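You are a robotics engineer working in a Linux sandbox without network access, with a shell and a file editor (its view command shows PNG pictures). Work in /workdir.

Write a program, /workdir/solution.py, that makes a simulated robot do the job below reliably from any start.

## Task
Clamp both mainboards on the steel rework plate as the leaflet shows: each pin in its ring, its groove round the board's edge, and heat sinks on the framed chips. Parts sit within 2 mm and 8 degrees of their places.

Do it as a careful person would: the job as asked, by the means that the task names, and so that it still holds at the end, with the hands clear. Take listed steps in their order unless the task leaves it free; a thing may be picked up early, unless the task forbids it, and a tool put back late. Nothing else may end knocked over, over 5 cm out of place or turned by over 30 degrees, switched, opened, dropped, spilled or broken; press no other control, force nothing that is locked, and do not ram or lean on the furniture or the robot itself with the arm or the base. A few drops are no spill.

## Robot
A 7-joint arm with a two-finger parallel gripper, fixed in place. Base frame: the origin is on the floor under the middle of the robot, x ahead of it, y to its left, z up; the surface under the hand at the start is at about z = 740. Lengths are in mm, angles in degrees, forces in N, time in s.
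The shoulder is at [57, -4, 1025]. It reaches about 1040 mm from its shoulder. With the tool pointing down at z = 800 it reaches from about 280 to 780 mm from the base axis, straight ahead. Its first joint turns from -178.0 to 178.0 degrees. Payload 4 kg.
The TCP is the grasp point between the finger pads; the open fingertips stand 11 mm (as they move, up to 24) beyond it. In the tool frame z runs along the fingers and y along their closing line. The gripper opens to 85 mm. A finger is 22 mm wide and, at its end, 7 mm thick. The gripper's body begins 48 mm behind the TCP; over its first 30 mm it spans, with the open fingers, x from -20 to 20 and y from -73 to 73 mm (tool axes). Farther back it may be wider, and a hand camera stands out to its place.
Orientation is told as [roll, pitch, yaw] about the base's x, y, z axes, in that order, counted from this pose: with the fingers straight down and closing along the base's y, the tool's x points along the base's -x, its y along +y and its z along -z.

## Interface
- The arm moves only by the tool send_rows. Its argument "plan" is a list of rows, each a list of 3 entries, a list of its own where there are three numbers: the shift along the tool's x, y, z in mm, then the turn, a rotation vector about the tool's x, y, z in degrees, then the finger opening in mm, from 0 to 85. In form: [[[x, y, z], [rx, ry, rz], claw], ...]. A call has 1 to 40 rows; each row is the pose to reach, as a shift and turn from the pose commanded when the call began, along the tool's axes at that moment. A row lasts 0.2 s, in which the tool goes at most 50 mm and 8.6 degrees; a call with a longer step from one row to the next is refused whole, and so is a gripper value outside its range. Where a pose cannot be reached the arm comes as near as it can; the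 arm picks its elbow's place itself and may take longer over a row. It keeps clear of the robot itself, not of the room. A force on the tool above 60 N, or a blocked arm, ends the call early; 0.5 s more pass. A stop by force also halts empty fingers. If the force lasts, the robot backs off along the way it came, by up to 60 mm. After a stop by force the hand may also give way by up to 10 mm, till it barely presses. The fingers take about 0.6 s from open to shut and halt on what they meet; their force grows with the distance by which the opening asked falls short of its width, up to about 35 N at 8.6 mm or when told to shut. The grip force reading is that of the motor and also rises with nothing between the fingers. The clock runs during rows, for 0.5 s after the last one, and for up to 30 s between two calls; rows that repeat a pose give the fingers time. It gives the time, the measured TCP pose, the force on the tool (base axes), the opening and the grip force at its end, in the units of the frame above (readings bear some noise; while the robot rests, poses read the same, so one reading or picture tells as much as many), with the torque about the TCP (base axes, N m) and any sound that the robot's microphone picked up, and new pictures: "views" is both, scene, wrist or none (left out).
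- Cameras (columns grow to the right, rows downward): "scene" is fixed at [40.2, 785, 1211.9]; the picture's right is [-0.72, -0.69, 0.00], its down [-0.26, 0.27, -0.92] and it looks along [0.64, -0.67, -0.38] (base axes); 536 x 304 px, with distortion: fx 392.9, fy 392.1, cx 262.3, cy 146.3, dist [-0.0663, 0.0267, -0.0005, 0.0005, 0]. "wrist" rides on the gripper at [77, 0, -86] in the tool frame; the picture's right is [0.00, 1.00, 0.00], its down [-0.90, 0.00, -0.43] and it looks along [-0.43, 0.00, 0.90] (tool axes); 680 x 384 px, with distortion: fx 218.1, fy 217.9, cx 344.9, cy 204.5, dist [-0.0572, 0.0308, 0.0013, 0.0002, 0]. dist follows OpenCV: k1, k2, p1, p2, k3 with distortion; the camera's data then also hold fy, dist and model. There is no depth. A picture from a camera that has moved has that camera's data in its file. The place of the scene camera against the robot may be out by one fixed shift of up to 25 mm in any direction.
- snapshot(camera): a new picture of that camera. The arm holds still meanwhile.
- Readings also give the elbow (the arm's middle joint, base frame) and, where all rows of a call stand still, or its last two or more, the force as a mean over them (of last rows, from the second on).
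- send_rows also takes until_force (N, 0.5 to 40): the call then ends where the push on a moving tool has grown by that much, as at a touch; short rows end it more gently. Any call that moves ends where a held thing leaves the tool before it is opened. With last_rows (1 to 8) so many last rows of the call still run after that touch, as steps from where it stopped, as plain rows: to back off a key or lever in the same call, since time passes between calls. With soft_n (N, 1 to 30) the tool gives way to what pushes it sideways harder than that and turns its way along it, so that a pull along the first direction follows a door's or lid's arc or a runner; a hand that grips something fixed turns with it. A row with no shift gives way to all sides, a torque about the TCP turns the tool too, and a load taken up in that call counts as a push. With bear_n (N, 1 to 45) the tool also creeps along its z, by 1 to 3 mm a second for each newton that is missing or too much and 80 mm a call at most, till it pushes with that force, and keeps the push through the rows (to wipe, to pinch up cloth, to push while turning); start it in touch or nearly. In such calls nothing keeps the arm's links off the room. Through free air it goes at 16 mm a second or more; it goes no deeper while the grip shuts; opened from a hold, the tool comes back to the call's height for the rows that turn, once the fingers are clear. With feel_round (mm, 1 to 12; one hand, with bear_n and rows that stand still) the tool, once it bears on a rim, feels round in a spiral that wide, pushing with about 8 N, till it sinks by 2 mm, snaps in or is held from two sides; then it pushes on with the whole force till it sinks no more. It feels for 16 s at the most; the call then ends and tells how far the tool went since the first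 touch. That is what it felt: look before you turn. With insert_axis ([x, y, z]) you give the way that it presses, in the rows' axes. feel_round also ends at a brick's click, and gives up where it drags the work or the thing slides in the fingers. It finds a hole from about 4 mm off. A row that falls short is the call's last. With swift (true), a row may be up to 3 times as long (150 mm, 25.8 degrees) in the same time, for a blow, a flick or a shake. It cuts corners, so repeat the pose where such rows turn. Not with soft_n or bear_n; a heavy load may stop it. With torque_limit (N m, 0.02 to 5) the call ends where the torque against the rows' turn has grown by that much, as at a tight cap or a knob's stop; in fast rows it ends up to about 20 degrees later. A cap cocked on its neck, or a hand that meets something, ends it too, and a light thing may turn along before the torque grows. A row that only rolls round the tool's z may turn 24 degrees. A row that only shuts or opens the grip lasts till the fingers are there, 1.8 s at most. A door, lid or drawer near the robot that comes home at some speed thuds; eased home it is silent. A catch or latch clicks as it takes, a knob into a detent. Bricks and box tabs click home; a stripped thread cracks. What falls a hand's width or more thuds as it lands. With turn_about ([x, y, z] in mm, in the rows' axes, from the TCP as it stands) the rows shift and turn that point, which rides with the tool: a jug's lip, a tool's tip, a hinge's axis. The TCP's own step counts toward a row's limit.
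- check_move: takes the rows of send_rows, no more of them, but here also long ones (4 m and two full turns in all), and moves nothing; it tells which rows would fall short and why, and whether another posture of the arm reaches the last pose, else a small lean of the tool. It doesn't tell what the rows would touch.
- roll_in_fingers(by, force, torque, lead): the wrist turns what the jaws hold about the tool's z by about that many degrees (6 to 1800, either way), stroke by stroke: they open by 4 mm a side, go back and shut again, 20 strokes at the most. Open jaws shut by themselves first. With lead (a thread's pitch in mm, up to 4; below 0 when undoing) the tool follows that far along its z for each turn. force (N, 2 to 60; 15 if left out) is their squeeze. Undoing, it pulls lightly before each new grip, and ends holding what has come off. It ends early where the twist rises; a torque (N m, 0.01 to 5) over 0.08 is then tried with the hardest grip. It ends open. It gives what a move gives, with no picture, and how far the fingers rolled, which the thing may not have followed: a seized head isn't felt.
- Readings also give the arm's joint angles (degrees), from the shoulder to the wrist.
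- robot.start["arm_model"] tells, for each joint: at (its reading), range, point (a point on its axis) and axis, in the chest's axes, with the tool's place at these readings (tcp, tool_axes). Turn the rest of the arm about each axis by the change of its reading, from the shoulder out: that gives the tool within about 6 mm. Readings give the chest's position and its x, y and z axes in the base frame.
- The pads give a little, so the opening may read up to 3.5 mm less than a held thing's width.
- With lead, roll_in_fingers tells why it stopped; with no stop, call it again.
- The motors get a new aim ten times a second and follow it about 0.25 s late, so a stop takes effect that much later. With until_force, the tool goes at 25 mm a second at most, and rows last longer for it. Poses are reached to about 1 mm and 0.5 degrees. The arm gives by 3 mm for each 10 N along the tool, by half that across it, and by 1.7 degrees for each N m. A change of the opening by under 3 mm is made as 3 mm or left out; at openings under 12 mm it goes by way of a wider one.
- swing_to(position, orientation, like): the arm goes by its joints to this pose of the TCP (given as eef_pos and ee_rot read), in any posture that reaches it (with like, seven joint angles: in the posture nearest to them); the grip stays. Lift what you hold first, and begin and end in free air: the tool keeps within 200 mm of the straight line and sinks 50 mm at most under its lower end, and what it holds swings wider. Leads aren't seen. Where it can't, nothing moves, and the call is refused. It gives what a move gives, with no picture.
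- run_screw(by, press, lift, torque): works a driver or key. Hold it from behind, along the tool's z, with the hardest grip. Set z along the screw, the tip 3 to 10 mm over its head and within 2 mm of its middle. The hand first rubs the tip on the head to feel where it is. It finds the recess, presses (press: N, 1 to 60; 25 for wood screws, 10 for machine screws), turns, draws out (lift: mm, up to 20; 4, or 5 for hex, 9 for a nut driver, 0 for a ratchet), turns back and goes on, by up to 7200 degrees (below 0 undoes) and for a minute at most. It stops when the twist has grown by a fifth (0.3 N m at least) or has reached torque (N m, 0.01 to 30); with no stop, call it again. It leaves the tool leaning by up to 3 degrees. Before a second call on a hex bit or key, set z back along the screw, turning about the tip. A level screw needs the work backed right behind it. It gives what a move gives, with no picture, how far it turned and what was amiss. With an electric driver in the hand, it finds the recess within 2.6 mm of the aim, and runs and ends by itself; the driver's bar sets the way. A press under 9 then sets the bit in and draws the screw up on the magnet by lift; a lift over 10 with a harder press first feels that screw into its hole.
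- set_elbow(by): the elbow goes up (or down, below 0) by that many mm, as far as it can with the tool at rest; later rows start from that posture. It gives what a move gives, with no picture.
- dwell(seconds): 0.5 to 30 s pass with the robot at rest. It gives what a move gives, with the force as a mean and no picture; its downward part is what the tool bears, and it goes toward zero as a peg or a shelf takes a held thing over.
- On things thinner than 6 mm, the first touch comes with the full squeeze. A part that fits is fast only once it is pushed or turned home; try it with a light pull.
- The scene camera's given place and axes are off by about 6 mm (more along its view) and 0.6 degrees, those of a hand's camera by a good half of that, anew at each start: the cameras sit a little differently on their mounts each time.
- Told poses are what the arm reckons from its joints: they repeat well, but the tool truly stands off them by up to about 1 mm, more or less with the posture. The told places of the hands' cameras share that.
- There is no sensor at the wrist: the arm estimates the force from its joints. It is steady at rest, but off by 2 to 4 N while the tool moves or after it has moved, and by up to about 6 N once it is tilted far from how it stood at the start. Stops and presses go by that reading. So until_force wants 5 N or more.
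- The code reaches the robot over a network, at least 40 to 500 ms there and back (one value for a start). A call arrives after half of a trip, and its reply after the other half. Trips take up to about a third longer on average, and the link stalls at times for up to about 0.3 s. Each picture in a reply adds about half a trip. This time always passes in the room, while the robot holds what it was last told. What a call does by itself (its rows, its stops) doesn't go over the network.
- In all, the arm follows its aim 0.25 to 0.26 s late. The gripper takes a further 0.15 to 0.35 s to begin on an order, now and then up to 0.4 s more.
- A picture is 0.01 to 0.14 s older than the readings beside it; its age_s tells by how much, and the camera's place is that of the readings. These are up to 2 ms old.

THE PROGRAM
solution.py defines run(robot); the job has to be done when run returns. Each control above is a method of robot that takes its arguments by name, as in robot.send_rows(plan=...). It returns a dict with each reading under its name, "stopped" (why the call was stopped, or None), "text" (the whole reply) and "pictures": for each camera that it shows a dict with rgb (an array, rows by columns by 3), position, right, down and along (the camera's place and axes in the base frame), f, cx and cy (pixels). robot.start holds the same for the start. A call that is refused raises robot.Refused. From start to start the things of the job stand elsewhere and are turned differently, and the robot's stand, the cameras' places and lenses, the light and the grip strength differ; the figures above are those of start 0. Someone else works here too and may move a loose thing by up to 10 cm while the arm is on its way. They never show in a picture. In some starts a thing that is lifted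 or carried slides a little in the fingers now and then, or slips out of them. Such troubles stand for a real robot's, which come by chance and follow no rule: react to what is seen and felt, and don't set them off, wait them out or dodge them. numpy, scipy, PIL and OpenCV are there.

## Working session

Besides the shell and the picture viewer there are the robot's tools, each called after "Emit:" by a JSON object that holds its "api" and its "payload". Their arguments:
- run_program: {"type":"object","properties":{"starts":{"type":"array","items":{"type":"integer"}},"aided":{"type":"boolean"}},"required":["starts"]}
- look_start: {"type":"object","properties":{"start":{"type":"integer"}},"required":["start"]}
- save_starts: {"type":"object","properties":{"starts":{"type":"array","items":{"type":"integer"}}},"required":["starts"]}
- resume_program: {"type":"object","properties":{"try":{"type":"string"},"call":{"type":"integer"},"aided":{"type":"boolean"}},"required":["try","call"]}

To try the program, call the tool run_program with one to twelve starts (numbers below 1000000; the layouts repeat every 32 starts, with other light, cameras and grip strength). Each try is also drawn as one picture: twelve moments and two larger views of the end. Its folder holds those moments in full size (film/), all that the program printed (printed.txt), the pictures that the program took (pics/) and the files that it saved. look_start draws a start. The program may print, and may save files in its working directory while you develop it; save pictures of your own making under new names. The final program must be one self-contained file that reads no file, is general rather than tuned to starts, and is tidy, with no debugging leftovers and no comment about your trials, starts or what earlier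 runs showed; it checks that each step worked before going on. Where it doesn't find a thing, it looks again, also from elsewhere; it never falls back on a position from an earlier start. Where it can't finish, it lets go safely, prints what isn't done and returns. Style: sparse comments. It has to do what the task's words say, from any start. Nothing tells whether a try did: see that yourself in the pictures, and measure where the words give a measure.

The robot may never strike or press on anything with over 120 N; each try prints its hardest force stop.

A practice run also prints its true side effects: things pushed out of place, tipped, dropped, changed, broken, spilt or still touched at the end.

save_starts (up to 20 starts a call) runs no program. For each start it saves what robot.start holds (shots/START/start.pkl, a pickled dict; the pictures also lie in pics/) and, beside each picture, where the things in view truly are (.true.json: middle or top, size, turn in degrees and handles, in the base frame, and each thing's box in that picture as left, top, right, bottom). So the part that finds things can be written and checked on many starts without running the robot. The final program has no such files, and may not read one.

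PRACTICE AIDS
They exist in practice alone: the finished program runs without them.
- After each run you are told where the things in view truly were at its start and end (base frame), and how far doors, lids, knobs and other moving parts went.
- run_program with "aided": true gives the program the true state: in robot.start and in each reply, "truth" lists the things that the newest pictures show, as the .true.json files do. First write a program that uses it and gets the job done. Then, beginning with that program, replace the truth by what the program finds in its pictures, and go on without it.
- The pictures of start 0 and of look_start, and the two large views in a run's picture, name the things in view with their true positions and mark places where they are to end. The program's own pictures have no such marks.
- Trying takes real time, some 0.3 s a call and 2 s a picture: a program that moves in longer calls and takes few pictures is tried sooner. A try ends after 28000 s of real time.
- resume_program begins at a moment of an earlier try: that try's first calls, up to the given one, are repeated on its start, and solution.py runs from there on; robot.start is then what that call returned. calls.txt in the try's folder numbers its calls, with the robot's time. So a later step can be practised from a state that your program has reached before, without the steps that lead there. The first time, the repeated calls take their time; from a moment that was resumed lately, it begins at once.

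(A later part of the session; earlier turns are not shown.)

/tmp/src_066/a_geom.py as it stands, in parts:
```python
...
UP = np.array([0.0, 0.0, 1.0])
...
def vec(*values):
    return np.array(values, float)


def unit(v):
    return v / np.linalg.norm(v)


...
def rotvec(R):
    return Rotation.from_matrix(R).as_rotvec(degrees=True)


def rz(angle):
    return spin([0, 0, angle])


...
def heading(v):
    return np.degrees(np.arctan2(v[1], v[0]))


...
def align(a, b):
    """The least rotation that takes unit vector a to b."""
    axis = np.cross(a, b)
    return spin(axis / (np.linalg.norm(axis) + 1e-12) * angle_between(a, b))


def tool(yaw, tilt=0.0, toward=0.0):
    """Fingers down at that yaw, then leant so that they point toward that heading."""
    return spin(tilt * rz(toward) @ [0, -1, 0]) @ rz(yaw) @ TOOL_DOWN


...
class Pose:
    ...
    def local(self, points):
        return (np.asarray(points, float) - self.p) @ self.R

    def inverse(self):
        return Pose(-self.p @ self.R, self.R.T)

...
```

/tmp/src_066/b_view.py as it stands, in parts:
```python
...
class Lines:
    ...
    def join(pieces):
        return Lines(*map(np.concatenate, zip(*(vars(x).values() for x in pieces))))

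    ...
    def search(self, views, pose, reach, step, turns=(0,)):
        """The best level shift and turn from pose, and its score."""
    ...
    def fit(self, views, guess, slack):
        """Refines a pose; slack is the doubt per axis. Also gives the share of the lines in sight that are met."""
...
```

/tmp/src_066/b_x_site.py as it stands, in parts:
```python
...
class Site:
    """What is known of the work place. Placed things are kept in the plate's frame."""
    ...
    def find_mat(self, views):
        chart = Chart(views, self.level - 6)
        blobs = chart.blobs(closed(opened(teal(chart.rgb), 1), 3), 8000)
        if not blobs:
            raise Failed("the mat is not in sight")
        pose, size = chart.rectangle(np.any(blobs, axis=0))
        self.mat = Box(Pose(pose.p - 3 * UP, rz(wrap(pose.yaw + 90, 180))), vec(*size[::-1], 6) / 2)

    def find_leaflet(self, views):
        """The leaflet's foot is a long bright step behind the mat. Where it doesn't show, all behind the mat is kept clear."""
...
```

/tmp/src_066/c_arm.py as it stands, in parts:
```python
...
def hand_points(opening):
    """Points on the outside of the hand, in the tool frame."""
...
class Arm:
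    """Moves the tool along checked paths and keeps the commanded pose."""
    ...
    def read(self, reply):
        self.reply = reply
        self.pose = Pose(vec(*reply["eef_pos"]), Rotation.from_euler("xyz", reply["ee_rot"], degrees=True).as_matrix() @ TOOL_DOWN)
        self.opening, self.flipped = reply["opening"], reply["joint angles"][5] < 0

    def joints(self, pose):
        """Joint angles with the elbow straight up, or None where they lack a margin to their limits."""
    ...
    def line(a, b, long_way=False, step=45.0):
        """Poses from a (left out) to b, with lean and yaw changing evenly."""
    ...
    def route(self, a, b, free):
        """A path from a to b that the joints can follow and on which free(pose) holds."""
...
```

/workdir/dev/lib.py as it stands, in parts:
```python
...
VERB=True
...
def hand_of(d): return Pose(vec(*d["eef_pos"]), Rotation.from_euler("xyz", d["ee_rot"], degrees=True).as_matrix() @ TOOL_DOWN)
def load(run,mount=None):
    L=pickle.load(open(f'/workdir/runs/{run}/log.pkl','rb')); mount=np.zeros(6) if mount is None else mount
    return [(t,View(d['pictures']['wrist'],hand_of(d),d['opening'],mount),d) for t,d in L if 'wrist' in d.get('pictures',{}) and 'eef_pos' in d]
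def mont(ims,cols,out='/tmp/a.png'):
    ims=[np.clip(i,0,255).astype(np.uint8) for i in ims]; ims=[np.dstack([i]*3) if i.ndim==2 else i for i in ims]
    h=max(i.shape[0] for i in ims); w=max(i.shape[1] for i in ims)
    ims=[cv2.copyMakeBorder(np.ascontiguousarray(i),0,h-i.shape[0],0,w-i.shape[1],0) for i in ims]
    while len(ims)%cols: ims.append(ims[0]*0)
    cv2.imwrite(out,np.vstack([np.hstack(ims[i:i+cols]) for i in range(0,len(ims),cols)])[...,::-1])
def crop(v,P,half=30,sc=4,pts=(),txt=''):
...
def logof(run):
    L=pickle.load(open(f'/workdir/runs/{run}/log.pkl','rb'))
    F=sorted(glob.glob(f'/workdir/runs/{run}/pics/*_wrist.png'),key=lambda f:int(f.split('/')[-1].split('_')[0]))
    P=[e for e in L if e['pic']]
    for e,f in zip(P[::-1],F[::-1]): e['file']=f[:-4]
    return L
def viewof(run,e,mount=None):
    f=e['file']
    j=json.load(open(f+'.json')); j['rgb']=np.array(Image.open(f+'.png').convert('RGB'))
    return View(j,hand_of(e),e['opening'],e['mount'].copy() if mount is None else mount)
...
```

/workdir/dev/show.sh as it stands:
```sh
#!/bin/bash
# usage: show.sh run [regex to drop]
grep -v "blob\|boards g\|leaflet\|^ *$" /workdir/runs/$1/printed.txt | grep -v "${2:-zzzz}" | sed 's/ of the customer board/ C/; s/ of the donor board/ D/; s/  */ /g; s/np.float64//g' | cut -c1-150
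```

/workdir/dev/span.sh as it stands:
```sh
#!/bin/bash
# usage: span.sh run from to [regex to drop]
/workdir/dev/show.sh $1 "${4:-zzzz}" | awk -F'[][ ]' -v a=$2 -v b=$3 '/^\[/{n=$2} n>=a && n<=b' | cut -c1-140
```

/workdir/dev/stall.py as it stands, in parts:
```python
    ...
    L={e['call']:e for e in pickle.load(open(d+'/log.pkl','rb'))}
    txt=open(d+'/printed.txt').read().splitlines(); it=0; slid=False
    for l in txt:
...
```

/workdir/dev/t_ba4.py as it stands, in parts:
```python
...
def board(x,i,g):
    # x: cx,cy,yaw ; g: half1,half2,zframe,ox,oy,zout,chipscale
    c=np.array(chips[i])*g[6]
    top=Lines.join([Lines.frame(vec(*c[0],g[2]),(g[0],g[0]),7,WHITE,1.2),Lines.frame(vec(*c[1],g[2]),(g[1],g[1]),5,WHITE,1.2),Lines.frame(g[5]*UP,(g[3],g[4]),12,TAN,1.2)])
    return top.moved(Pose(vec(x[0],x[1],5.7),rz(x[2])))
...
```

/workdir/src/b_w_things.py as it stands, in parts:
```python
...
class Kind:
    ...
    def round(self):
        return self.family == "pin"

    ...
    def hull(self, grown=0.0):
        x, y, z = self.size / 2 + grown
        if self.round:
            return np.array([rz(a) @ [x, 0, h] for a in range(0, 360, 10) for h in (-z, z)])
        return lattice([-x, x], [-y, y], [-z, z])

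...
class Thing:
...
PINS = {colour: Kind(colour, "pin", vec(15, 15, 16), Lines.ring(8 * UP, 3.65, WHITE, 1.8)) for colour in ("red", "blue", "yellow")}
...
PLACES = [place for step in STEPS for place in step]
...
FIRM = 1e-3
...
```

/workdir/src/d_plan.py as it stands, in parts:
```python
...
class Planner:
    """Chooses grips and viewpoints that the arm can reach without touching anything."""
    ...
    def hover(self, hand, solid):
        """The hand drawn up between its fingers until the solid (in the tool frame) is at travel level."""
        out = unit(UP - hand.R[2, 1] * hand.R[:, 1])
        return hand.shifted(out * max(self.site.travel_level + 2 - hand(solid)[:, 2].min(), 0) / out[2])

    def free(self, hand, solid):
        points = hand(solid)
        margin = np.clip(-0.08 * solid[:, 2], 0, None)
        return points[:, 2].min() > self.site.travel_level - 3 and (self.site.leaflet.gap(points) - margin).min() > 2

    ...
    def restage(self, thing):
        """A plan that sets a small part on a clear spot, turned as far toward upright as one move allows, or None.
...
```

```bash
cd /workdir && cat > /tmp/t5.py <<'E'
exec(open('/workdir/dev/lib.py').read()); VERB=False
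import re
def track(run,a,b,pins):
    L=logof(run); by={e['call']:e for e in L}; ims=[]
    for e in L:
        if a<=e['call']<=b and e['pic']:
            v=viewof(run,e); nx=by[e['call']+1]; pl=Pose(*nx['plate']); out=[]
            for pin in pins:
                pc=PLACES[pin]; P=pl@pc.pose
                g=pc.kind.top.search([v],P,5,0.5)[0]; p,sh=pc.kind.top.fit([v],g,[1,1,FIRM,FIRM,FIRM,FIRM])
                out.append('%5.1f %5.1f (%.1f)'%(*P.local(p.p)[:2],sh))
            bd=PLACES[pins[0]].board; P=pl@bd.pose; p,sh=bd.kind.top.fit([v],P,[1,1,FIRM,1,1,1])
            print(e['call'],'c',e.get('claw'),'z %.1f'%e['eef_pos'][2],e['force'],' | '.join(out),'B',P.local(p.p)[:2],rotvec(P.R.T@p.R).round(1),'%.1f'%sh)
            P=pl@PLACES[pins[0]].pose
            ring=P(np.c_[3.65*np.cos(np.arange(12)/12*6.283),3.65*np.sin(np.arange(12)/12*6.283),np.full(12,8)])
            ims.append(crop(v,P(vec(-20,0,8)),70,2,[ring],'%s %d'%(run[-3:],e['call'])))
    return ims
print([(i,p.name) for i,p in enumerate(PLACES)][7:11])
ims=[]
for run,a,b,pins in (('067_start234',378,387,[8,7,9,10]),('067_start234',421,431,[8,7,9,10]),('067_start243',334,344,[8,7,9,10]),('067_start298',448,458,[9,7,8,10]),('067_start330',378,388,[8,7,9,10])):
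    print(run); x=track(run,a,b,pins); ims+=(x+[x[0]*0]*6)[:6]
mont(ims,6)
E
python3 /tmp/t5.py
```

```text
[(7, 'blue pin of the donor board'), (8, 'blue pin of the donor board'), (9, 'red pin of the donor board'), (10, 'red pin of the donor board')]
067_start234
378 c 11.0 z 813.6 [-0.4, -0.5, -1.2]  -0.4   5.0 (0.0) |   0.9   0.1 (1.0) |   0.2   0.2 (1.0) |   0.6   0.6 (0.6) B [ 0.27 -0.15] [-0.3  0.1  0.2] 0.6
381 c 11.0 z 790.2 [-0.9, 0.2, 3.3]  -5.1   3.4 (0.3) |   0.7  -0.1 (1.0) |  -0.1   0.2 (1.0) |   0.0   0.0 (0.0) B [ 0.06 -0.28] [-0.1  0.2  0.2] 0.6
382 c 11.0 z 790.4 [0.9, -0.5, 0.4]  -4.2   3.5 (0.4) |   1.1   0.2 (1.0) |   0.1  -0.0 (1.0) |   0.0   0.0 (0.0) B [-0.12 -0.24] [-0.1  0.1  0.4] 0.6
383 c 11.0 z 790.4 [0.3, -0.4, -1.6]  -3.9   1.8 (0.4) |   1.1   0.2 (1.0) |   0.1  -0.1 (1.0) |   4.3   3.3 (0.4) B [-0.22  0.01] [-0.1  0.   0.2] 0.6
386 c 85.0 z 807.5 [0.8, -1.2, -0.7]   2.9  -1.2 (1.0) |   0.9  -0.2 (1.0) |  -0.1   0.0 (1.0) |   0.9   0.1 (1.0) B [-0.4  -0.08] [-0.2 -0.  -0.2] 0.7
387 c 85.0 z 807.8 [-0.1, -0.9, -1.8]   3.1  -1.5 (1.0) |   0.6   0.2 (1.0) |   0.2   0.3 (1.0) |   0.4  -0.1 (1.0) B [-0.71  0.16] [ 0.2 -0.1 -0. ] 0.6
067_start234
421 c 6.0 z 812.5 [-0.2, -1.2, -1.1]   0.0   0.0 (0.0) |   0.7   0.1 (1.0) |   0.1   0.3 (1.0) |   0.7   0.1 (1.0) B [-0.17  0.02] [-0.3 -0.2  0.2] 0.5
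424 c 6.0 z 789.5 [-1.7, -0.8, 3.5]   0.0   0.0 (0.0) |   0.8  -0.1 (1.0) |  -0.2   0.0 (0.8) |   0.8   0.3 (1.0) B [0.14 0.02] [-0.3 -0.2  0.1] 0.4
425 c 6.0 z 789.5 [-0.6, -0.8, 0.3]   0.0   0.0 (0.0) |   0.8   0.0 (1.0) |  -0.1   0.1 (0.8) |   0.7   0.1 (1.0) B [-0.04  0.15] [-0.5 -0.3  0. ] 0.4
426 c 6.0 z 789.3 [-0.4, -0.9, -1.3]   0.0   0.0 (0.0) |   0.7   0.1 (1.0) |   0.2   0.2 (0.8) |   0.7  -0.0 (1.0) B [-0.23 -0.18] [-0.4  0.1 -0.2] 0.5
427 c 6.0 z 789.3 [0.8, 0.8, -1.4]   0.0   0.0 (0.0) |   0.7   0.1 (1.0) |   0.2   0.3 (0.8) |   0.7   0.1 (1.0) B [-0.52 -0.51] [-0.1 -0.2 -0.2] 0.5
430 c 85.0 z 807.5 [-1.2, -0.5, -1.1]   3.2   1.1 (1.0) |   0.9   0.1 (1.0) |   0.1   0.2 (1.0) |   0.9   0.2 (1.0) B [-0.46 -0.42] [ 0.1  0.2 -0.1] 0.6
431 c 85.0 z 807.7 [0.2, -0.7, -1.7]   3.2   0.9 (1.0) |   0.7   0.2 (1.0) |   0.2   0.2 (1.0) |   0.5   0.1 (1.0) B [-0.63 -0.34] [-0.2  0.  -0.5] 0.5
067_start243
334 c 11.0 z 813.4 [-1.7, 0.9, 0.1]  -1.0   1.3 (0.0) |   0.7  -0.2 (1.0) |  -0.1   0.2 (1.0) |  -0.1   1.5 (0.6) B [0.11 0.16] [-0.4  0.5  0.5] 0.5
337 c 11.0 z 790.7 [-3.0, 0.9, 4.0]   2.6   2.7 (0.4) |   0.7  -0.5 (1.0) |  -0.4   0.2 (1.0) |   0.0   0.0 (0.0) B [ 0.33 -0.25] [-0.1 -0.1  0.6] 0.5
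338 c 11.0 z 790.7 [-1.7, 0.5, 1.1]   2.5   2.2 (0.2) |   0.6  -0.1 (1.0) |   0.0   0.2 (1.0) |   0.0   0.0 (0.0) B [0.23 0.14] [ 0.2 -0.2  0.3] 0.5
339 c 11.0 z 790.7 [-0.2, -0.2, -0.2]   2.3  -0.3 (0.6) |   0.8  -0.1 (1.0) |  -0.0   0.1 (1.0) |   4.7   4.0 (0.3) B [-0.2   0.24] [ 0.  -0.2  0. ] 0.6
340 c 11.0 z 790.7 [1.3, 0.5, -0.5]   2.4  -0.4 (0.6) |   0.8  -0.1 (1.0) |   0.0   0.2 (1.0) |   5.1   3.5 (0.1) B [-0.27  0.22] [-0.  -0.   0.3] 0.6
343 c 85.0 z 807.3 [-3.1, 0.8, 0.2]   2.9  -0.4 (1.0) |   0.5  -0.1 (1.0) |  -0.1   0.3 (1.0) |   0.4  -0.0 (1.0) B [-0.39  0.2 ] [-0.2 -0.3 -0.1] 0.5
344 c 85.0 z 807.5 [-3.4, -0.3, -0.7]   2.7  -0.2 (1.0) |   0.7  -0.2 (1.0) |  -0.2   0.1 (1.0) |   0.6   0.2 (1.0) B [-0.09 -0.14] [ 0.2  0.2 -0.2] 0.5
067_start298
448 c 11.0 z 813.7 [-0.8, -1.2, -1.1]   0.1   0.4 (1.0) |   0.4   0.2 (1.0) |   0.0   0.0 (0.0) |  -0.3   0.1 (0.6) B [-0.26  0.17] [-0.4  0.2  0.2] 0.6
451 c 11.0 z 791.1 [-2.7, -1.5, 1.5]  -0.2   0.0 (1.0) |   0.7  -0.0 (1.0) |   4.2   3.7 (0.0) |   0.0   0.0 (0.0) B [ 0.19 -0.22] [-0.1 -0.1  0.5] 0.6
452 c 11.0 z 791.1 [-1.7, -1.4, -1.8]   0.2   0.4 (1.0) |   0.3   0.3 (1.0) |   0.4   0.7 (0.4) |   0.0   0.0 (0.0) B [-0.24  0.16] [-0.2 -0.1  0.4] 0.6
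453 c 11.0 z 791.1 [-1.2, -2.7, -1.7]   2.8   0.6 (1.0) |   0.3   0.1 (1.0) |  -0.6   0.8 (0.6) |   5.0   5.1 (0.2) B [-0.36  0.4 ] [ 0.1 -0.   0.4] 0.7
454 c 11.0 z 791.2 [0.0, -4.1, -2.2]   2.9   0.6 (1.0) |   0.3   0.1 (1.0) |   0.9   0.6 (0.3) |   5.0   5.0 (0.2) B [-0.39  0.44] [ 0.  -0.1  0.3] 0.7
457 c 85.0 z 808.1 [0.3, -0.4, 0.9]   3.6  -0.1 (1.0) |   0.8   0.7 (1.0) |   0.2  -0.2 (1.0) |  -0.3   0.3 (1.0) B [0.17 0.97] [ 0.6 -0.  -0.2] 0.7
458 c 85.0 z 808.7 [-0.3, -0.9, 1.6]   3.1   0.1 (1.0) |   0.7   0.1 (1.0) |   0.6   0.3 (1.0) |   0.3  -0.2 (1.0) B [-0.29  0.59] [ 0.  -0.5 -0.3] 0.7
067_start330
378 c 11.0 z 812.4 [-0.2, -0.2, -0.3]   0.2   0.4 (0.4) |   0.3   0.5 (1.0) |   0.4  -0.2 (1.0) |   0.4   0.1 (0.7) B [-0.06  0.28] [-0.1  0.5  0.3] 0.7
381 c 11.0 z 790.3 [-3.1, 1.1, 3.5]   0.4   0.6 (0.1) |   0.4   0.5 (1.0) |   0.3  -0.3 (1.0) |   0.0   0.0 (0.0) B [0.1  0.09] [0.1 0.  0.6] 0.6
382 c 11.0 z 790.3 [-1.7, 1.1, 0.1]   0.1   0.6 (0.4) |   0.2   0.5 (1.0) |   0.5  -0.2 (1.0) |   0.0   0.0 (0.0) B [-0.07  0.25] [0.  0.  0.5] 0.6
383 c 11.0 z 790.3 [1.3, 1.6, 0.5]   2.4  -0.6 (0.3) |   0.3   0.6 (1.0) |   0.5  -0.2 (1.0) |   0.0   0.0 (0.0) B [-0.27  0.49] [0.2 0.2 0.2] 0.5
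384 c 11.0 z 790.3 [2.3, 1.0, 0.3]   2.4  -0.4 (0.4) |   0.3   0.5 (1.0) |   0.4  -0.2 (1.0) |   0.0   0.0 (0.0) B [-0.24  0.57] [0.  0.3 0.4] 0.5
387 c 85.0 z 807.5 [-1.9, 1.1, 0.1]   1.9  -0.8 (1.0) |   0.5   0.7 (1.0) |   0.5  -0.7 (1.0) |   0.2   0.2 (1.0) B [0.01 0.85] [ 0.3  0.1 -0.1] 0.7
388 c 85.0 z 807.7 [0.3, 1.4, 2.0]   2.3  -0.7 (1.0) |   0.1   0.7 (1.0) |   0.5  -0.2 (1.0) |   0.3  -0.1 (1.0) B [-0.45  0.8 ] [ 0.1 -0.3 -0. ] 0.7
```

View /tmp/a.png

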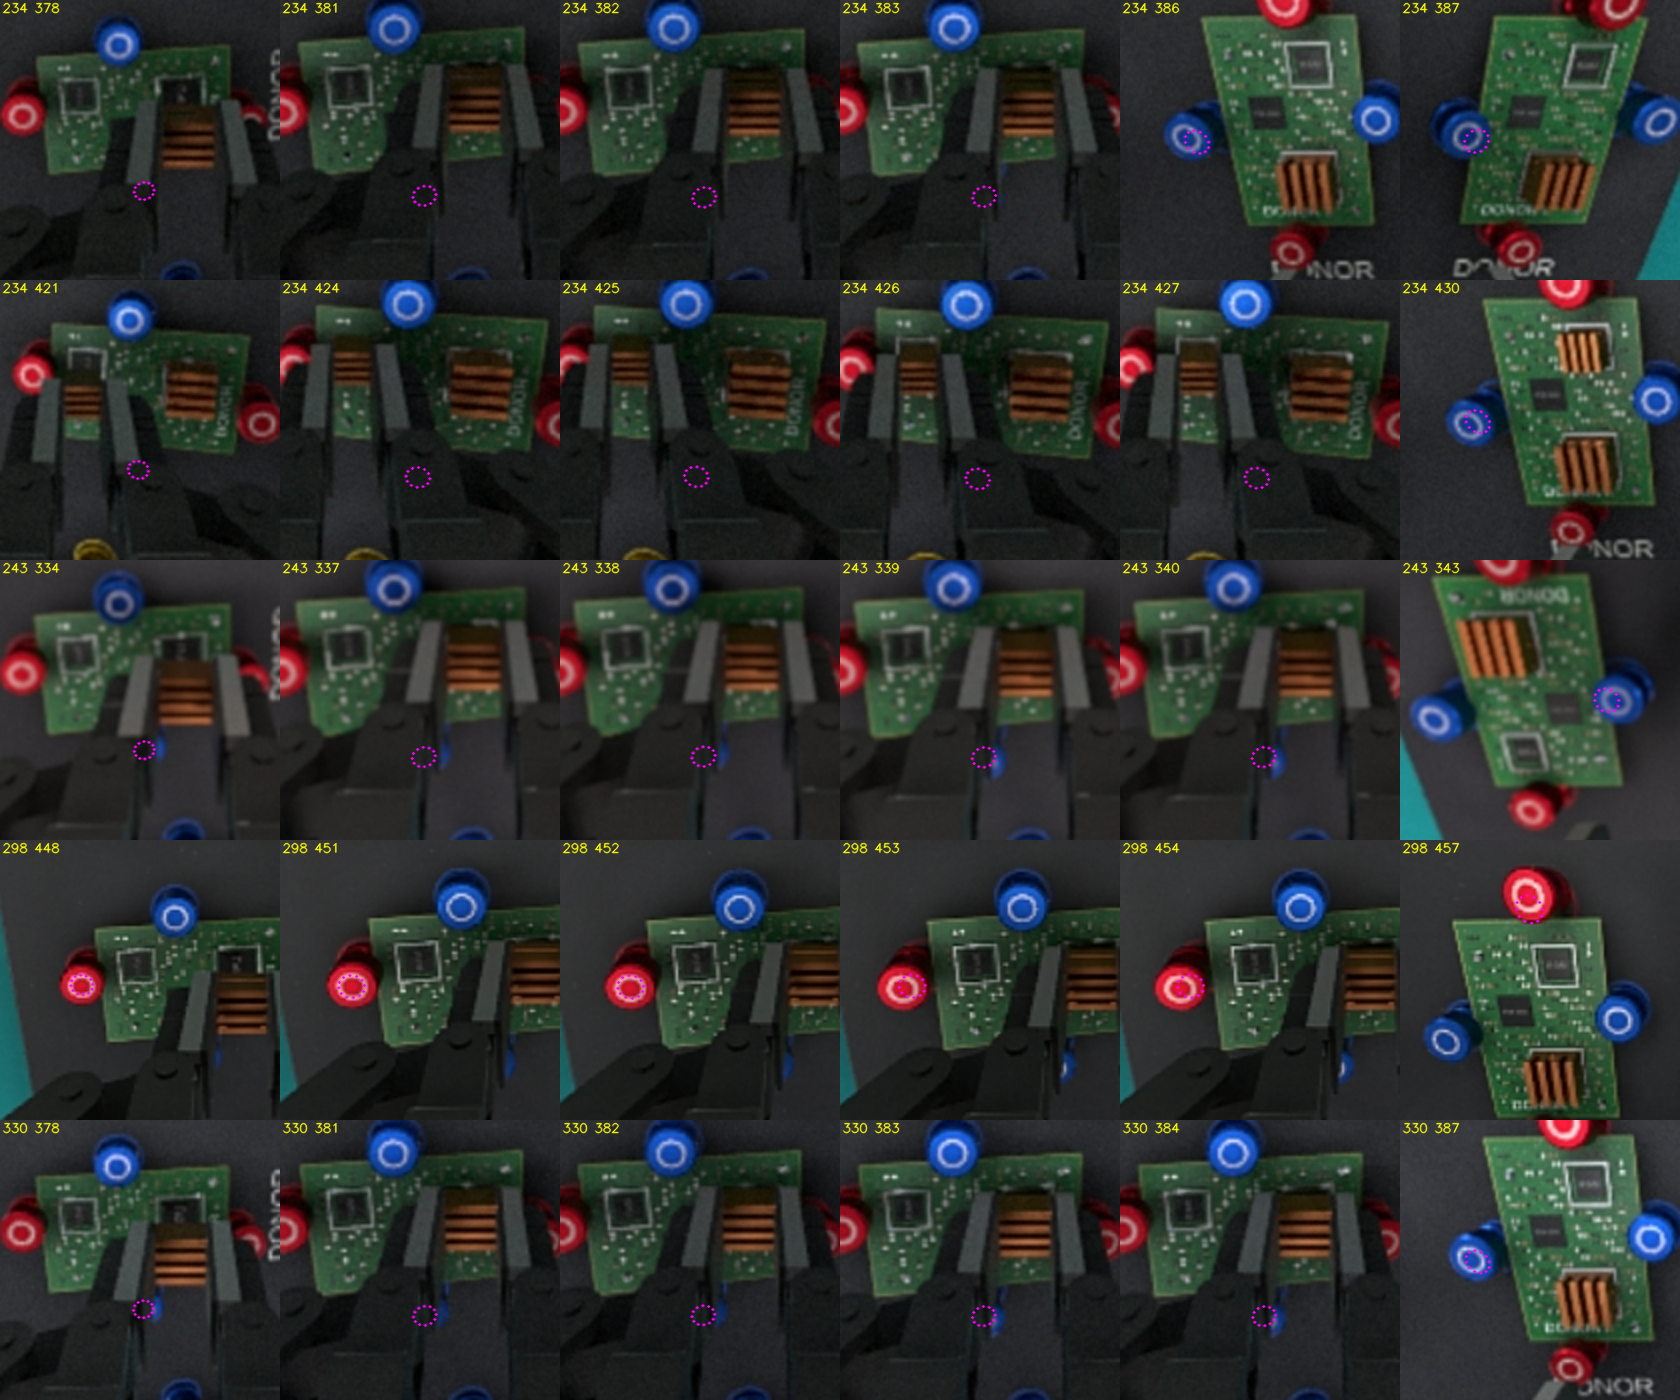

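```bash
cd /workdir && cat > /tmp/t6.py <<'E'
exec(open('/workdir/dev/lib.py').read()); VERB=False
import re,os
num=lambda s:np.array([float(x) for x in re.findall(r'-?\d+\.?\d*(?:e-?\d+)?',s)])
rows=[]
for d in sorted(glob.glob('/workdir/runs/06[457]_*')+glob.glob('/workdir/runs/058_*')):
    if not os.path.exists(d+'/log.pkl'): continue
    L=pickle.load(open(d+'/log.pkl','rb')); by={e['call']:e for e in L}
    txt=open(d+'/printed.txt').read().splitlines()
    cur=None
    for i,l in enumerate(txt):
        m=re.match(r'\[(\d+) \d+\] == (.*? board)',l)
        if m: cur=m.group(2); c0=int(m.group(1)); shorts=[]; aud=[]; done=False
        if cur and 'sink' in cur:
            if ' short ' in l: shorts.append(num(l.split('short')[1])[:2])
            if ' audit ' in l and shorts and not done:
                j=i; aud=[]
                while j<len(txt) and ' audit ' in txt[j]: aud.append(txt[j]); j+=1
                done=True
                place=[p for p in PLACES if p.name==cur][0]; placed=by[c0+1]['placed']
                pins=[k for k in sorted(placed) if PLACES[k].kind.round and PLACES[k].board is place.board]
                al=[num(a.split('board')[-1]) for a in aud if ' pin ' in a]
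                b=[num(a.split('board')[-1]) for a in aud if ' pin ' not in a and 'sink' not in a][0]
                b0=placed[PLACES.index(place.board)][0]-place.board.pose.p
                for k,a in zip(pins,al):
                    out=PLACES[k].pose.R[:,0]; before=PLACES[k].pose.local(placed[k][0])
                    rows.append((d[-12:],cur[:5]+cur.split()[-2][0],k,out@place.inward,before[0],a[0],b0@out,b[:3]@out,len(shorts),np.array(shorts)))
R=[r for r in rows if r[3]>0.5]
print(len(R),'pushed toward;',sum(r[5]-r[4]>1.0 for r in R),'jumps; others',sum(r[5]-r[4]>1.0 for r in rows if r[3]<0.5))
for r in rows:
    if r[5]-r[4]>0.6: print(r[0],r[1],r[2],'dir %.0f before %.2f after %.2f board %.2f->%.2f'%r[3:8],r[9].round(1).tolist())
for k in sorted({r[2] for r in R}):
    x=[r for r in R if r[2]==k]
    print(k,PLACES[k].name,PLACES[k].pose.p[:2],len(x),'before',np.percentile([r[4] for r in x],[5,25,50,75,95]),'board after',np.percentile([r[7] for r in x],[5,50,95]),'jumps',sum(r[5]-r[4]>0.6 for r in x))
for lo,hi in ((-1,0),(0,.2),(.2,.4),(.4,.6),(.6,.8),(.8,1),(1,2)):
    x=[r for r in R if lo<=r[4]<hi]; print(lo,hi,len(x),sum(r[5]-r[4]>0.6 for r in x))
E
python3 /tmp/t6.py; cat dev/chk.py
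```

```text
434 pushed toward; 13 jumps; others 0
058_start141 smalld 9 dir -1 before -0.30 after 0.42 board 0.03->-0.55 [[1.1, 3.6], [-0.4, -0.2]]
058_start150 larged 9 dir 1 before -0.22 after 0.98 board -0.46->0.38 [[2.5, 2.7], [0.1, 0.2]]
058_start151 largec 6 dir 1 before -0.07 after 1.34 board -0.40->0.66 [[2.6, 2.6], [0.4, -0.2]]
058_start160 smalld 10 dir 1 before -0.51 after 0.31 board -0.25->0.42 [[2.9, 2.8], [0.3, 1.0], [0.4, 0.8]]
064_start174 largec 6 dir 1 before 0.02 after 1.10 board -0.05->0.57 [[2.5, 1.7], [0.6, -0.1], [0.5, -0.1]]
064_start185 smalld 9 dir -1 before 0.28 after 1.11 board 0.52->0.27 [[1.9, 2.1], [-0.2, -0.2]]
064_start187 smalld 8 dir 1 before 0.12 after 0.76 board 0.27->0.49 [[1.3, 1.6], [-0.3, 1.3], [-0.4, 0.3]]
065_start178 largec 6 dir 1 before -0.44 after 0.73 board -0.30->0.27 [[2.2, 2.3], [-0.2, 0.8], [-0.4, 0.4]]
065_start179 larged 8 dir 1 before -0.69 after 0.88 board -0.55->0.18 [[0.7, 1.8], [0.6, 0.3], [0.0, 0.0]]
065_start180 smalld 10 dir 1 before -0.27 after 2.55 board -0.67->0.18 [[2.1, 2.4], [0.1, 0.8], [-0.2, -0.1]]
065_start194 larged 9 dir 1 before 0.22 after 1.36 board -0.07->0.58 [[2.7, 2.4], [0.4, 0.1]]
065_start221 larged 9 dir 1 before 0.13 after 3.19 board 0.04->0.51 [[1.4, 1.8], [-0.3, 0.6], [-0.2, 0.5]]
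067_start234 larged 8 dir 1 before -0.01 after 2.91 board -0.19->0.41 [[0.2, 2.1], [0.2, 0.1]]
067_start234 smalld 8 dir 1 before 0.27 after 3.10 board 0.33->0.45 [[3.2, 2.7], [0.8, 0.6], [0.5, 0.2]]
067_start241 largec 6 dir 1 before 0.09 after 0.71 board 0.13->0.46 [[0.9, 1.6], [0.0, 0.9], [0.1, 0.9]]
067_start242 largec 6 dir 1 before -0.19 after 0.54 board 0.08->0.40 [[2.1, 2.7], [0.3, 0.9], [0.1, 0.6]]
067_start243 larged 8 dir 1 before -0.13 after 2.84 board -0.16->0.26 [[2.2, 2.2], [0.4, -0.1], [0.4, -0.1]]
067_start298 larged 9 dir 1 before 0.21 after 3.30 board 0.19->0.62 [[1.9, 1.9], [0.7, 1.1], [0.6, 1.1]]
067_start330 larged 8 dir 1 before 0.16 after 2.25 board 0.05->0.27 [[2.2, 1.9], [0.5, 0.6], [0.5, 0.5]]
2 yellow pin of the customer board [-28.65  16.  ] 48 before [-0.07  0.35  0.62  0.82  1.26] board after [-0.17  0.24  0.53] jumps 0
3 blue pin of the customer board [-28.65 -16.  ] 48 before [-0.47  0.08  0.43  0.77  0.97] board after [-0.17  0.24  0.53] jumps 0
4 blue pin of the customer board [-83.35   2.  ] 48 before [-0.19  0.16  0.41  0.63  0.87] board after [-0.16  0.29  0.56] jumps 0
5 red pin of the customer board [-62.    39.35] 48 before [0.1  0.21 0.52 0.76 1.08] board after [-0.1   0.31  0.65] jumps 0
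6 red pin of the customer board [-52.   -39.35] 48 before [-0.15  0.12  0.43  0.68  0.99] board after [-0.06  0.27  0.57] jumps 5
8 blue pin of the donor board [28.65  0.  ] 97 before [-0.3   0.12  0.38  0.7   0.9 ] board after [-0.28  0.24  0.53] jumps 6
9 red pin of the donor board [62.   39.35] 49 before [-0.22  0.21  0.44  0.66  0.94] board after [-0.07  0.38  0.62] jumps 4
10 red pin of the donor board [ 51.   -39.35] 48 before [-0.25  0.26  0.45  0.68  0.93] board after [-0.51  0.14  0.52] jumps 2
-1 0 56 9
0 0.2 66 5
0.2 0.4 76 3
0.4 0.6 86 0
0.6 0.8 72 0
0.8 1 54 0
1 2 24 0
"""stdin lines: name, then x y z yaw for both boards and the plate, x y z for 9 pins (r r b b y r r b b), x y z yaw for 4 sinks (L S L S)"""
exec(open('/workdir/dev/lib.py').read())
for line in sys.stdin:
    w=line.split()
    if not w: continue
    n=list(map(float,w[1:])); assert len(n)==12+27+16,(w[0],len(n))
    B=np.reshape(n[:12],(3,4)); P=np.reshape(n[12:39],(9,3)); S=np.reshape(n[39:],(4,4))
    things=[(BOARDS[i].kind,B[i,:3],B[i,3]) for i in (0,1)]+[(PINS[c],p,None) for c,p in zip('red red blue blue yellow red red blue blue'.split(),P)]+[(k,s[:3],s[3]) for k,s in zip((LARGE,SMALL)*2,S)]
    def errs(d):
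        pl=Pose(vec(B[2,0]+d[0],B[2,1]+d[1],752.2),rz(B[2,3]+d[2])); out=[]
        for place in PLACES:
            t=pl@place.pose
            k,p,yaw=min((x for x in things if x[0] is place.kind),key=lambda x:np.linalg.norm(x[1]-t.p))
            out.append((np.linalg.norm((p-t.p)[:2]),abs(p[2]-t.p[2]),np.linalg.norm((p-pl(place.ring))[:2])*k.round,0 if yaw is None else abs(wrap(yaw-t.yaw,360 if k.family=='board' else 180))))
        return np.array(out)
    d=min(lattice(*[np.linspace(-.5,.5,5)]*3),key=lambda d:(errs(d)[:,0]**2).sum()); e=errs(d)
    print(w[0],'boards %.1f pins %.1f sinks %.1f'%(e[:2,0].max(),e[2:11,0].max(),e[11:,0].max()),'dz %.1f rings %.1f turn %.0f'%tuple(e[:,1:].max(0)),'| as rounded %.1f'%errs(np.zeros(3))[:,0].max())
```

```bash
cd /workdir && cat > /tmp/t7.py <<'E'
exec(open('/workdir/dev/lib.py').read()); VERB=False
import re,os
num=lambda s:np.array([float(x) for x in re.findall(r'-?\d+\.?\d*(?:e-?\d+)?',s)])
rows=[]
for d in sorted(glob.glob('/workdir/runs/06[457]_*')):
    L=pickle.load(open(d+'/log.pkl','rb')); by={e['call']:e for e in L}
    txt=open(d+'/printed.txt').read().splitlines()
    blocks=[]
    for l in txt:
        m=re.match(r'\[(\d+) \d+\] == (.*? board)',l)
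        if m: blocks.append([m.group(2),int(m.group(1)),[]])
        elif blocks: blocks[-1][2].append(l)
    hist={}
    for bi,(name,c0,ls) in enumerate(blocks):
        au=[l for l in ls if ' audit ' in l]
        if not au: continue
        c1=int(au[-1][1:].split()[0])
        if c1+1 not in by: continue
        before=by[c0+1]['placed']; after=by[c1+1]['placed']
        for k in after:
            if PLACES[k].kind.round and (' audit '+PLACES[k].name) in ' '.join(au): hist.setdefault(k,[]).append(PLACES[k].pose.local(after[k][0])[:2])
        if ' pin ' in name:
            new=[k for k in after if k not in before]
            g=[num(l.split('error')[1])[:2] for l in ls if ' gauge ' in l]
            if new and len(g)>=3:
                k=new[0]; b=after[PLACES.index(PLACES[k].board)][0]-PLACES[k].board.pose.p
                rows.append([d[-3:],k,g[2:],hist[k],b@PLACES[k].pose.R[:,0]])
G=np.array([r[2][-1] for r in rows]); G0=np.array([r[2][0] for r in rows]); A=np.array([np.mean(r[3][:3],0) for r in rows]); A0=np.array([r[3][0] for r in rows])
print(len(rows),'repeats',np.bincount([len(r[2]) for r in rows]))
print('first gauge',G0.mean(0),G0.std(0),'last gauge',G.mean(0),G.std(0),'audit',A.mean(0),A.std(0),'diff',(A-G).mean(0),(A-G).std(0),np.corrcoef(G[:,0],A[:,0])[0,1])
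print('audit noise',np.std([r[3][0]-r[3][1] for r in rows if len(r[3])>1],0)/1.414)
for lo,hi in ((-2,-.2),(-.2,0),(0,.2),(.2,.4),(.4,.6),(.6,.85),(.85,3)):
    m=(G[:,0]>=lo)&(G[:,0]<hi); print(lo,hi,m.sum(),np.percentile(A[m,0],[5,25,50,75,95]) if m.any() else '')
for k in range(2,11):
    m=np.array([r[1]==k for r in rows]); print(k,m.sum(),'g',G[m].mean(0),G[m].std(0),'a',A[m].mean(0),A[m].std(0),'d',(A-G)[m].mean(0),(A-G)[m].std(0))
print('norm',np.percentile(np.linalg.norm(A0,axis=1),[50,90,99,100]))
E
python3 /tmp/t7.py
```

```text
331 repeats [  0 212 105   7   7]
first gauge [0.58 0.01] [0.42 0.41] last gauge [ 0.42 -0.01] [0.37 0.35] audit [ 0.41 -0.01] [0.37 0.36] diff [-0.01  0.  ] [0.28 0.24] 0.7043141402953373
audit noise [0.1  0.05]
-2 -0.2 19 [-0.5  -0.28 -0.09  0.06  0.4 ]
-0.2 0 26 [-0.21 -0.12 -0.03  0.09  0.27]
0 0.2 50 [-0.11  0.08  0.19  0.27  0.42]
0.2 0.4 59 [-0.05  0.23  0.34  0.49  0.62]
0.4 0.6 55 [-0.02  0.35  0.52  0.63  0.82]
0.6 0.85 87 [0.11 0.49 0.68 0.83 1.  ]
0.85 3 35 [0.11 0.53 0.95 1.02 1.24]
2 36 g [0.42 0.04] [0.41 0.37] a [ 0.53 -0.05] [0.38 0.36] d [ 0.11 -0.08] [0.2  0.19]
3 36 g [0.4  0.06] [0.43 0.35] a [0.31 0.06] [0.44 0.38] d [-0.09 -0.  ] [0.4 0.3]
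4 36 g [0.34 0.  ] [0.34 0.26] a [0.35 0.09] [0.31 0.25] d [0.01 0.08] [0.17 0.12]
5 36 g [ 0.51 -0.04] [0.35 0.37] a [ 0.5  -0.03] [0.34 0.33] d [-0.01  0.02] [0.29 0.19]
6 36 g [ 0.46 -0.06] [0.35 0.31] a [ 0.46 -0.1 ] [0.33 0.31] d [-0.01 -0.04] [0.31 0.14]
7 36 g [ 0.39 -0.07] [0.37 0.32] a [ 0.42 -0.09] [0.39 0.34] d [ 0.03 -0.02] [0.22 0.22]
8 40 g [ 0.39 -0.03] [0.39 0.42] a [ 0.28 -0.07] [0.38 0.45] d [-0.12 -0.04] [0.27 0.31]
9 38 g [ 0.47 -0.03] [0.35 0.32] a [ 0.42 -0.01] [0.34 0.31] d [-0.05  0.02] [0.28 0.27]
10 37 g [0.37 0.07] [0.31 0.35] a [0.44 0.16] [0.3  0.36] d [0.07 0.09] [0.27 0.26]
norm [0.59 0.96 1.28 1.33]
```

```bash
cd /workdir && dev/span.sh 067_start298 113 180 | cut -c1-150 | grep -v "blob\|upright\|plate moved\|boards " | head -50; cat > /tmp/t4.py <<'E'
exec(open('/workdir/dev/lib.py').read())
L=logof('067_start298')
for e in L:
    if 131<=e['call']<=146: 
        h=hand_of(e); print(e['call'],e['name'],e.get('rows'),e.get('claw'),h.p,h.R[:,2],e['joint angles'])
E
python3 /tmp/t4.py | cut -c1-170
```

```text
[113 287] audit customer board [0.05 0.4 0.04] [ 0.31 -0.16 0.2 ] share 0.90
[113 287] audit yellow pin C [-0.04 0.11 0.08] [0. 0. 0.] share 1.00
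[113 287] audit blue pin C [ 0.37 -0.32 0.22] [0. 0. 0.] share 1.00
[113 287] == blue pin C blue 15.0 [ 601.24 -198.97 754.46] False
[115 292] recognise blue 15.0 [ 600.74 -198.75 754.25] up [-0.77 -0.64 0. ] miss 0.21/0.23 margin 0.79 views 2
[115 292] == blue pin C blue 15.0 [ 600.74 -198.75 754.25] True
[115 292] restage [17.88 0. 15.01] slants 40 45 end tilt 5 [ 586. -199. 755.4]
Looking again: no blue pin is where one was seen.
[125 323] == blue pin C blue 15.0 [ 677.21 -134.96 754.78] False
[127 329] recognise blue 15.0 [ 677.44 -135.87 754.28] up [-0.88 0.48 -0. ] miss 0.18/0.24 margin 1.01 views 2
[127 329] == blue pin C blue 15.0 [ 677.44 -135.87 754.28] True
[129 333] == blue pin C blue 15.0 [ 677.44 -135.87 754.28] True
[131 337] == blue pin C blue 15.0 [ 677.44 -135.87 754.28] True
[131 337] restage [20.53 0. 7.47] slants 20 50 end tilt 20 [ 586. -199. 756.86]
[132 342] in sight 0.22
[137 351] gripped 14.8 20.8 [-0.05 -0.16 0.45]
Looking again: the arm has no clear way.
[142 362] feel -0.31 -0.31 [-2.0, 0.2, 2.0]
[149 379] == blue pin C blue 15.0 [ 677.46 -135.77 754.78] False
[151 385] recognise blue 15.0 [ 677.18 -136.83 754.28] up [-0.87 0.49 -0. ] miss 0.13/0.16 margin 0.91 views 2
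[151 385] == blue pin C blue 15.0 [ 677.18 -136.83 754.28] True
[153 389] == blue pin C blue 15.0 [ 677.18 -136.83 754.28] True
[155 393] == blue pin C blue 15.0 [ 677.18 -136.83 754.28] True
[155 393] restage [20.53 0. 7.47] slants 20 50 end tilt 20 [ 586. -199. 756.86]
[156 398] in sight 0.44
[161 406] gripped 14.8 20.6 [0.27 0.13 0.33]
Looking again: the arm has no clear way.
[166 417] feel -0.40 -0.40 [-1.5, -0.3, 5.4]
[173 435] == blue pin C blue 15.0 [712.5 98.25 754.78] False
[175 449] == blue pin C blue 15.0 [712.26 97.48 754.78] True
[175 449] plan [ 0. 0. 24.85] yaw -15 5 8
[176 452] in sight 0.12
131 send_rows 6 85.0 [602.5 -77.3 791.4] [ 0. -0. -1.] [-20.1, 50.1, -21.4, 82.9, 21.3, 51.0, 28.3]
132 send_rows 21 27.0 [ 671.6 -132.2  806.7] [ 0.29 -0.16 -0.94] [-30.3, 52.7, -38.2, 87.4, 60.1, 42.4, 115.9]
133 send_rows 9 27.0 [ 670.6 -132.2  773.9] [ 0.29 -0.16 -0.94] [-28.9, 55.1, -35.2, 88.5, 63.1, 38.8, 112.4]
134 send_rows 2 19.0 [ 671.  -132.5  774.4] [ 0.3  -0.17 -0.94] [-28.8, 54.9, -34.8, 88.9, 63.7, 38.1, 111.7]
135 send_rows 2 16.0 [ 671.  -132.5  774.4] [ 0.3  -0.17 -0.94] [-28.8, 54.9, -34.8, 88.9, 63.7, 38.1, 111.7]
136 send_rows 2 13.0 [ 671.  -132.5  774.4] [ 0.3  -0.17 -0.94] [-28.8, 54.9, -34.8, 88.9, 63.7, 38.1, 111.7]
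137 send_rows 2 10.0 [ 671.  -132.5  774.4] [ 0.3  -0.17 -0.94] [-28.8, 54.9, -34.8, 88.9, 63.7, 38.1, 111.7]
138 send_rows 6 10.0 [ 670.2 -132.3  807.9] [ 0.3  -0.17 -0.94] [-30.7, 52.6, -38.8, 88.1, 61.4, 42.3, 114.7]
139 send_rows 3 10.0 [ 670.3 -132.3  807.8] [ 0.3  -0.17 -0.94] [-30.7, 52.6, -38.8, 88.1, 61.4, 42.3, 114.7]
140 send_rows 7 10.0 [ 671.3 -132.3  781.4] [ 0.3  -0.17 -0.94] [-29.7, 54.7, -36.6, 88.7, 63.8, 39.5, 112.6]
141 send_rows 20 10.0 [ 671.3 -132.3  774.5] [ 0.3  -0.16 -0.94] [-29.4, 55.3, -35.9, 88.8, 64.5, 38.7, 111.9]
142 send_rows 3 10.0 [ 671.4 -132.3  774.5] [ 0.3  -0.17 -0.94] [-29.3, 55.3, -35.9, 88.8, 64.5, 38.7, 111.8]
143 send_rows 1 10.0 [ 671.4 -132.4  774.5] [ 0.3  -0.17 -0.94] [-29.3, 55.3, -35.9, 88.8, 64.5, 38.7, 111.9]
144 send_rows 2 23.0 [ 671.4 -132.4  774.5] [ 0.3  -0.17 -0.94] [-29.3, 55.3, -35.9, 88.8, 64.5, 38.7, 111.9]
145 send_rows 6 23.0 [ 671.2 -132.3  806.3] [ 0.3  -0.17 -0.94] [-30.6, 52.7, -38.5, 87.9, 61.1, 42.0, 115.4]
146 send_rows 24 85.0 [448.7 164.9 961.6] [-0.    0.01 -1.  ] [7.3, 21.9, -21.1, 97.4, 8.4, 62.3, -30.7]
```

```bash
cd /workdir && grep -n leaflet runs/067_start298/printed.txt | tail -1; cat > /tmp/t8.py <<'E'
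exec(open('/workdir/dev/lib.py').read())
run='067_start298'; L=logof(run); by={e['call']:e for e in L}
e=by[138]; site=Site(); site.level=e['level']; site.plate=Pose(*e['plate'])
ov=[viewof(run,x,e['mount']) for x in [x for x in L if x['pic']][:4]]
site.find_mat(ov); site.find_leaflet(ov)
site.placed={PLACES[k]:Pose(*v) for k,v in e['placed'].items()}
class R: pass
rb=R(); rb.start=pickle.load(open(sorted(glob.glob('/workdir/shots/*/start.pkl'))[0],'rb'))
arm=Arm(rb); pl=Planner(arm,site); arm.aim=hand_of(by[131])
up=unit(vec(-0.88,0.48,0)); Rr=align(UP,up); Rr=Rr@rz(heading(Rr[2]))
th=Thing(PINS['blue'],Pose(vec(677.44,-135.87,754.28),Rr),True); site.loose=[th]
pl.free_spots=lambda t:[vec(586,-199,site.level-6)]
p=pl.restage(th); h=p.start@p.grip.tool; g=p.end@p.grip.tool
print(p.grip.tool.p,h.R[:,2],g.R[:,2],g.R[:,0],p.end.tilt)
solid=np.vstack([hand_points(15),p.grip.tool.inverse()(th.kind.hull())])
a,b=pl.hover(h,solid),pl.hover(g,solid)
print(arm.joints(a),arm.joints(b),pl.free(b,solid),arm.route(a,b,lambda x:True) is not None,arm.route(a,b,lambda x:pl.free(x,solid)) is not None)
for lw in (False,True):
  for x in arm.line(a,b,lw)[::2]: print(lw,x.p,arm.joints(x),pl.free(x,solid))
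E
python3 /tmp/t8.py | cut -c1-170
```

```text
23:[15 66] leaflet [170.87 -37.49  -3.  ] -1.0 219.5 mat [594.5   45.   743.78] 0.0 [148.5 339.    3. ]
leaflet [170.87 -37.49  -3.  ] -1.0 219.5 mat [594.5   45.   743.78] 0.0 [148.5 339.    3. ]
[20.53  0.    7.47] [ 0.3  -0.16 -0.94] [ 0.13  0.75 -0.64] [0.11 0.63 0.77] 20.000000000000046
[ -8.95  45.47   0.    89.02  14.51  27.34 148.5 ] [-42.97  69.33   0.    53.28 -39.99  90.27 135.04] True False False
False [ 665.72 -137.19  808.58] [-11.49  45.31   0.    88.6    5.41  28.28 154.31] True
False [ 655.39 -146.97  808.12] None True
False [ 645.06 -156.76  807.66] None True
False [ 634.73 -166.55  807.2 ] None True
False [ 624.41 -176.33  806.74] None True
False [ 614.08 -186.12  806.28] [-33.99  55.32   0.    72.36 -34.11  63.62 157.76] True
False [ 603.75 -195.91  805.82] [-37.39  59.44   0.    66.77 -36.26  72.42 151.26] True
False [ 593.42 -205.69  805.36] [-40.37  64.12   0.    60.44 -38.11  81.3  143.66] True
False [ 583.09 -215.48  804.9 ] [-42.97  69.33   0.    53.28 -39.99  90.27 135.04] True
True [ 668.93 -134.14  808.72] None True
True [ 665.03 -137.84  808.55] None True
True [ 661.13 -141.54  808.37] None True
True [ 657.22 -145.23  808.2 ] [ -15.63   45.54    0.     87.39   -7.46   31.57 -142.26] True
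True [ 653.32 -148.93  808.03] [ -17.51   45.85    0.     86.63  -12.26   33.67 -123.99] True
True [ 649.42 -152.63  807.85] [ -19.35   46.28    0.     85.74  -16.37   36.05 -106.44] True
True [ 645.52 -156.32  807.68] [-21.17  46.84   0.    84.73 -19.85  38.65 -89.55] True
True [ 641.62 -160.02  807.51] [-22.94  47.51   0.    83.59 -22.79  41.43 -73.25] True
True [ 637.72 -163.72  807.33] [-24.67  48.3    0.    82.34 -25.27  44.35 -57.46] True
True [ 633.81 -167.42  807.16] [-26.35  49.21   0.    80.97 -27.36  47.38 -42.11] True
True [ 629.91 -171.11  806.98] [-27.98  50.22   0.    79.49 -29.13  50.49 -27.13] True
True [ 626.01 -174.81  806.81] [-29.55  51.33   0.    77.9  -30.64  53.66 -12.49] True
True [ 622.11 -178.51  806.64] [-31.06  52.54   0.    76.2  -31.94  56.88   1.88] True
True [ 618.21 -182.21  806.46] [-32.52  53.84   0.    74.39 -33.06  60.14  15.99] True
True [ 614.31 -185.9   806.29] [-33.91  55.24   0.    72.48 -34.05  63.43  29.89] True
True [ 610.41 -189.6   806.12] [-35.25  56.72   0.    70.46 -34.93  66.74  43.59] True
True [ 606.5  -193.3   805.94] [-36.52  58.29   0.    68.34 -35.73  70.06  57.11] True
True [ 602.6  -196.99  805.77] [-37.74  59.94   0.    66.11 -36.48  73.4   70.47] True
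True [ 598.7  -200.69  805.6 ] [-38.9   61.66   0.    63.77 -37.18  76.75  83.67] True
True [ 594.8  -204.39  805.42] [-40.    63.47   0.    61.33 -37.87  80.11  96.73] True
True [ 590.9  -208.09  805.25] [-41.04  65.34   0.    58.77 -38.56  83.49 109.64] True
True [ 587.   -211.78  805.08] [-42.03  67.3    0.    56.09 -39.26  86.87 122.41] True
True [ 583.09 -215.48  804.9 ] [-42.97  69.33   0.    53.28 -39.99  90.27 135.04] True
```

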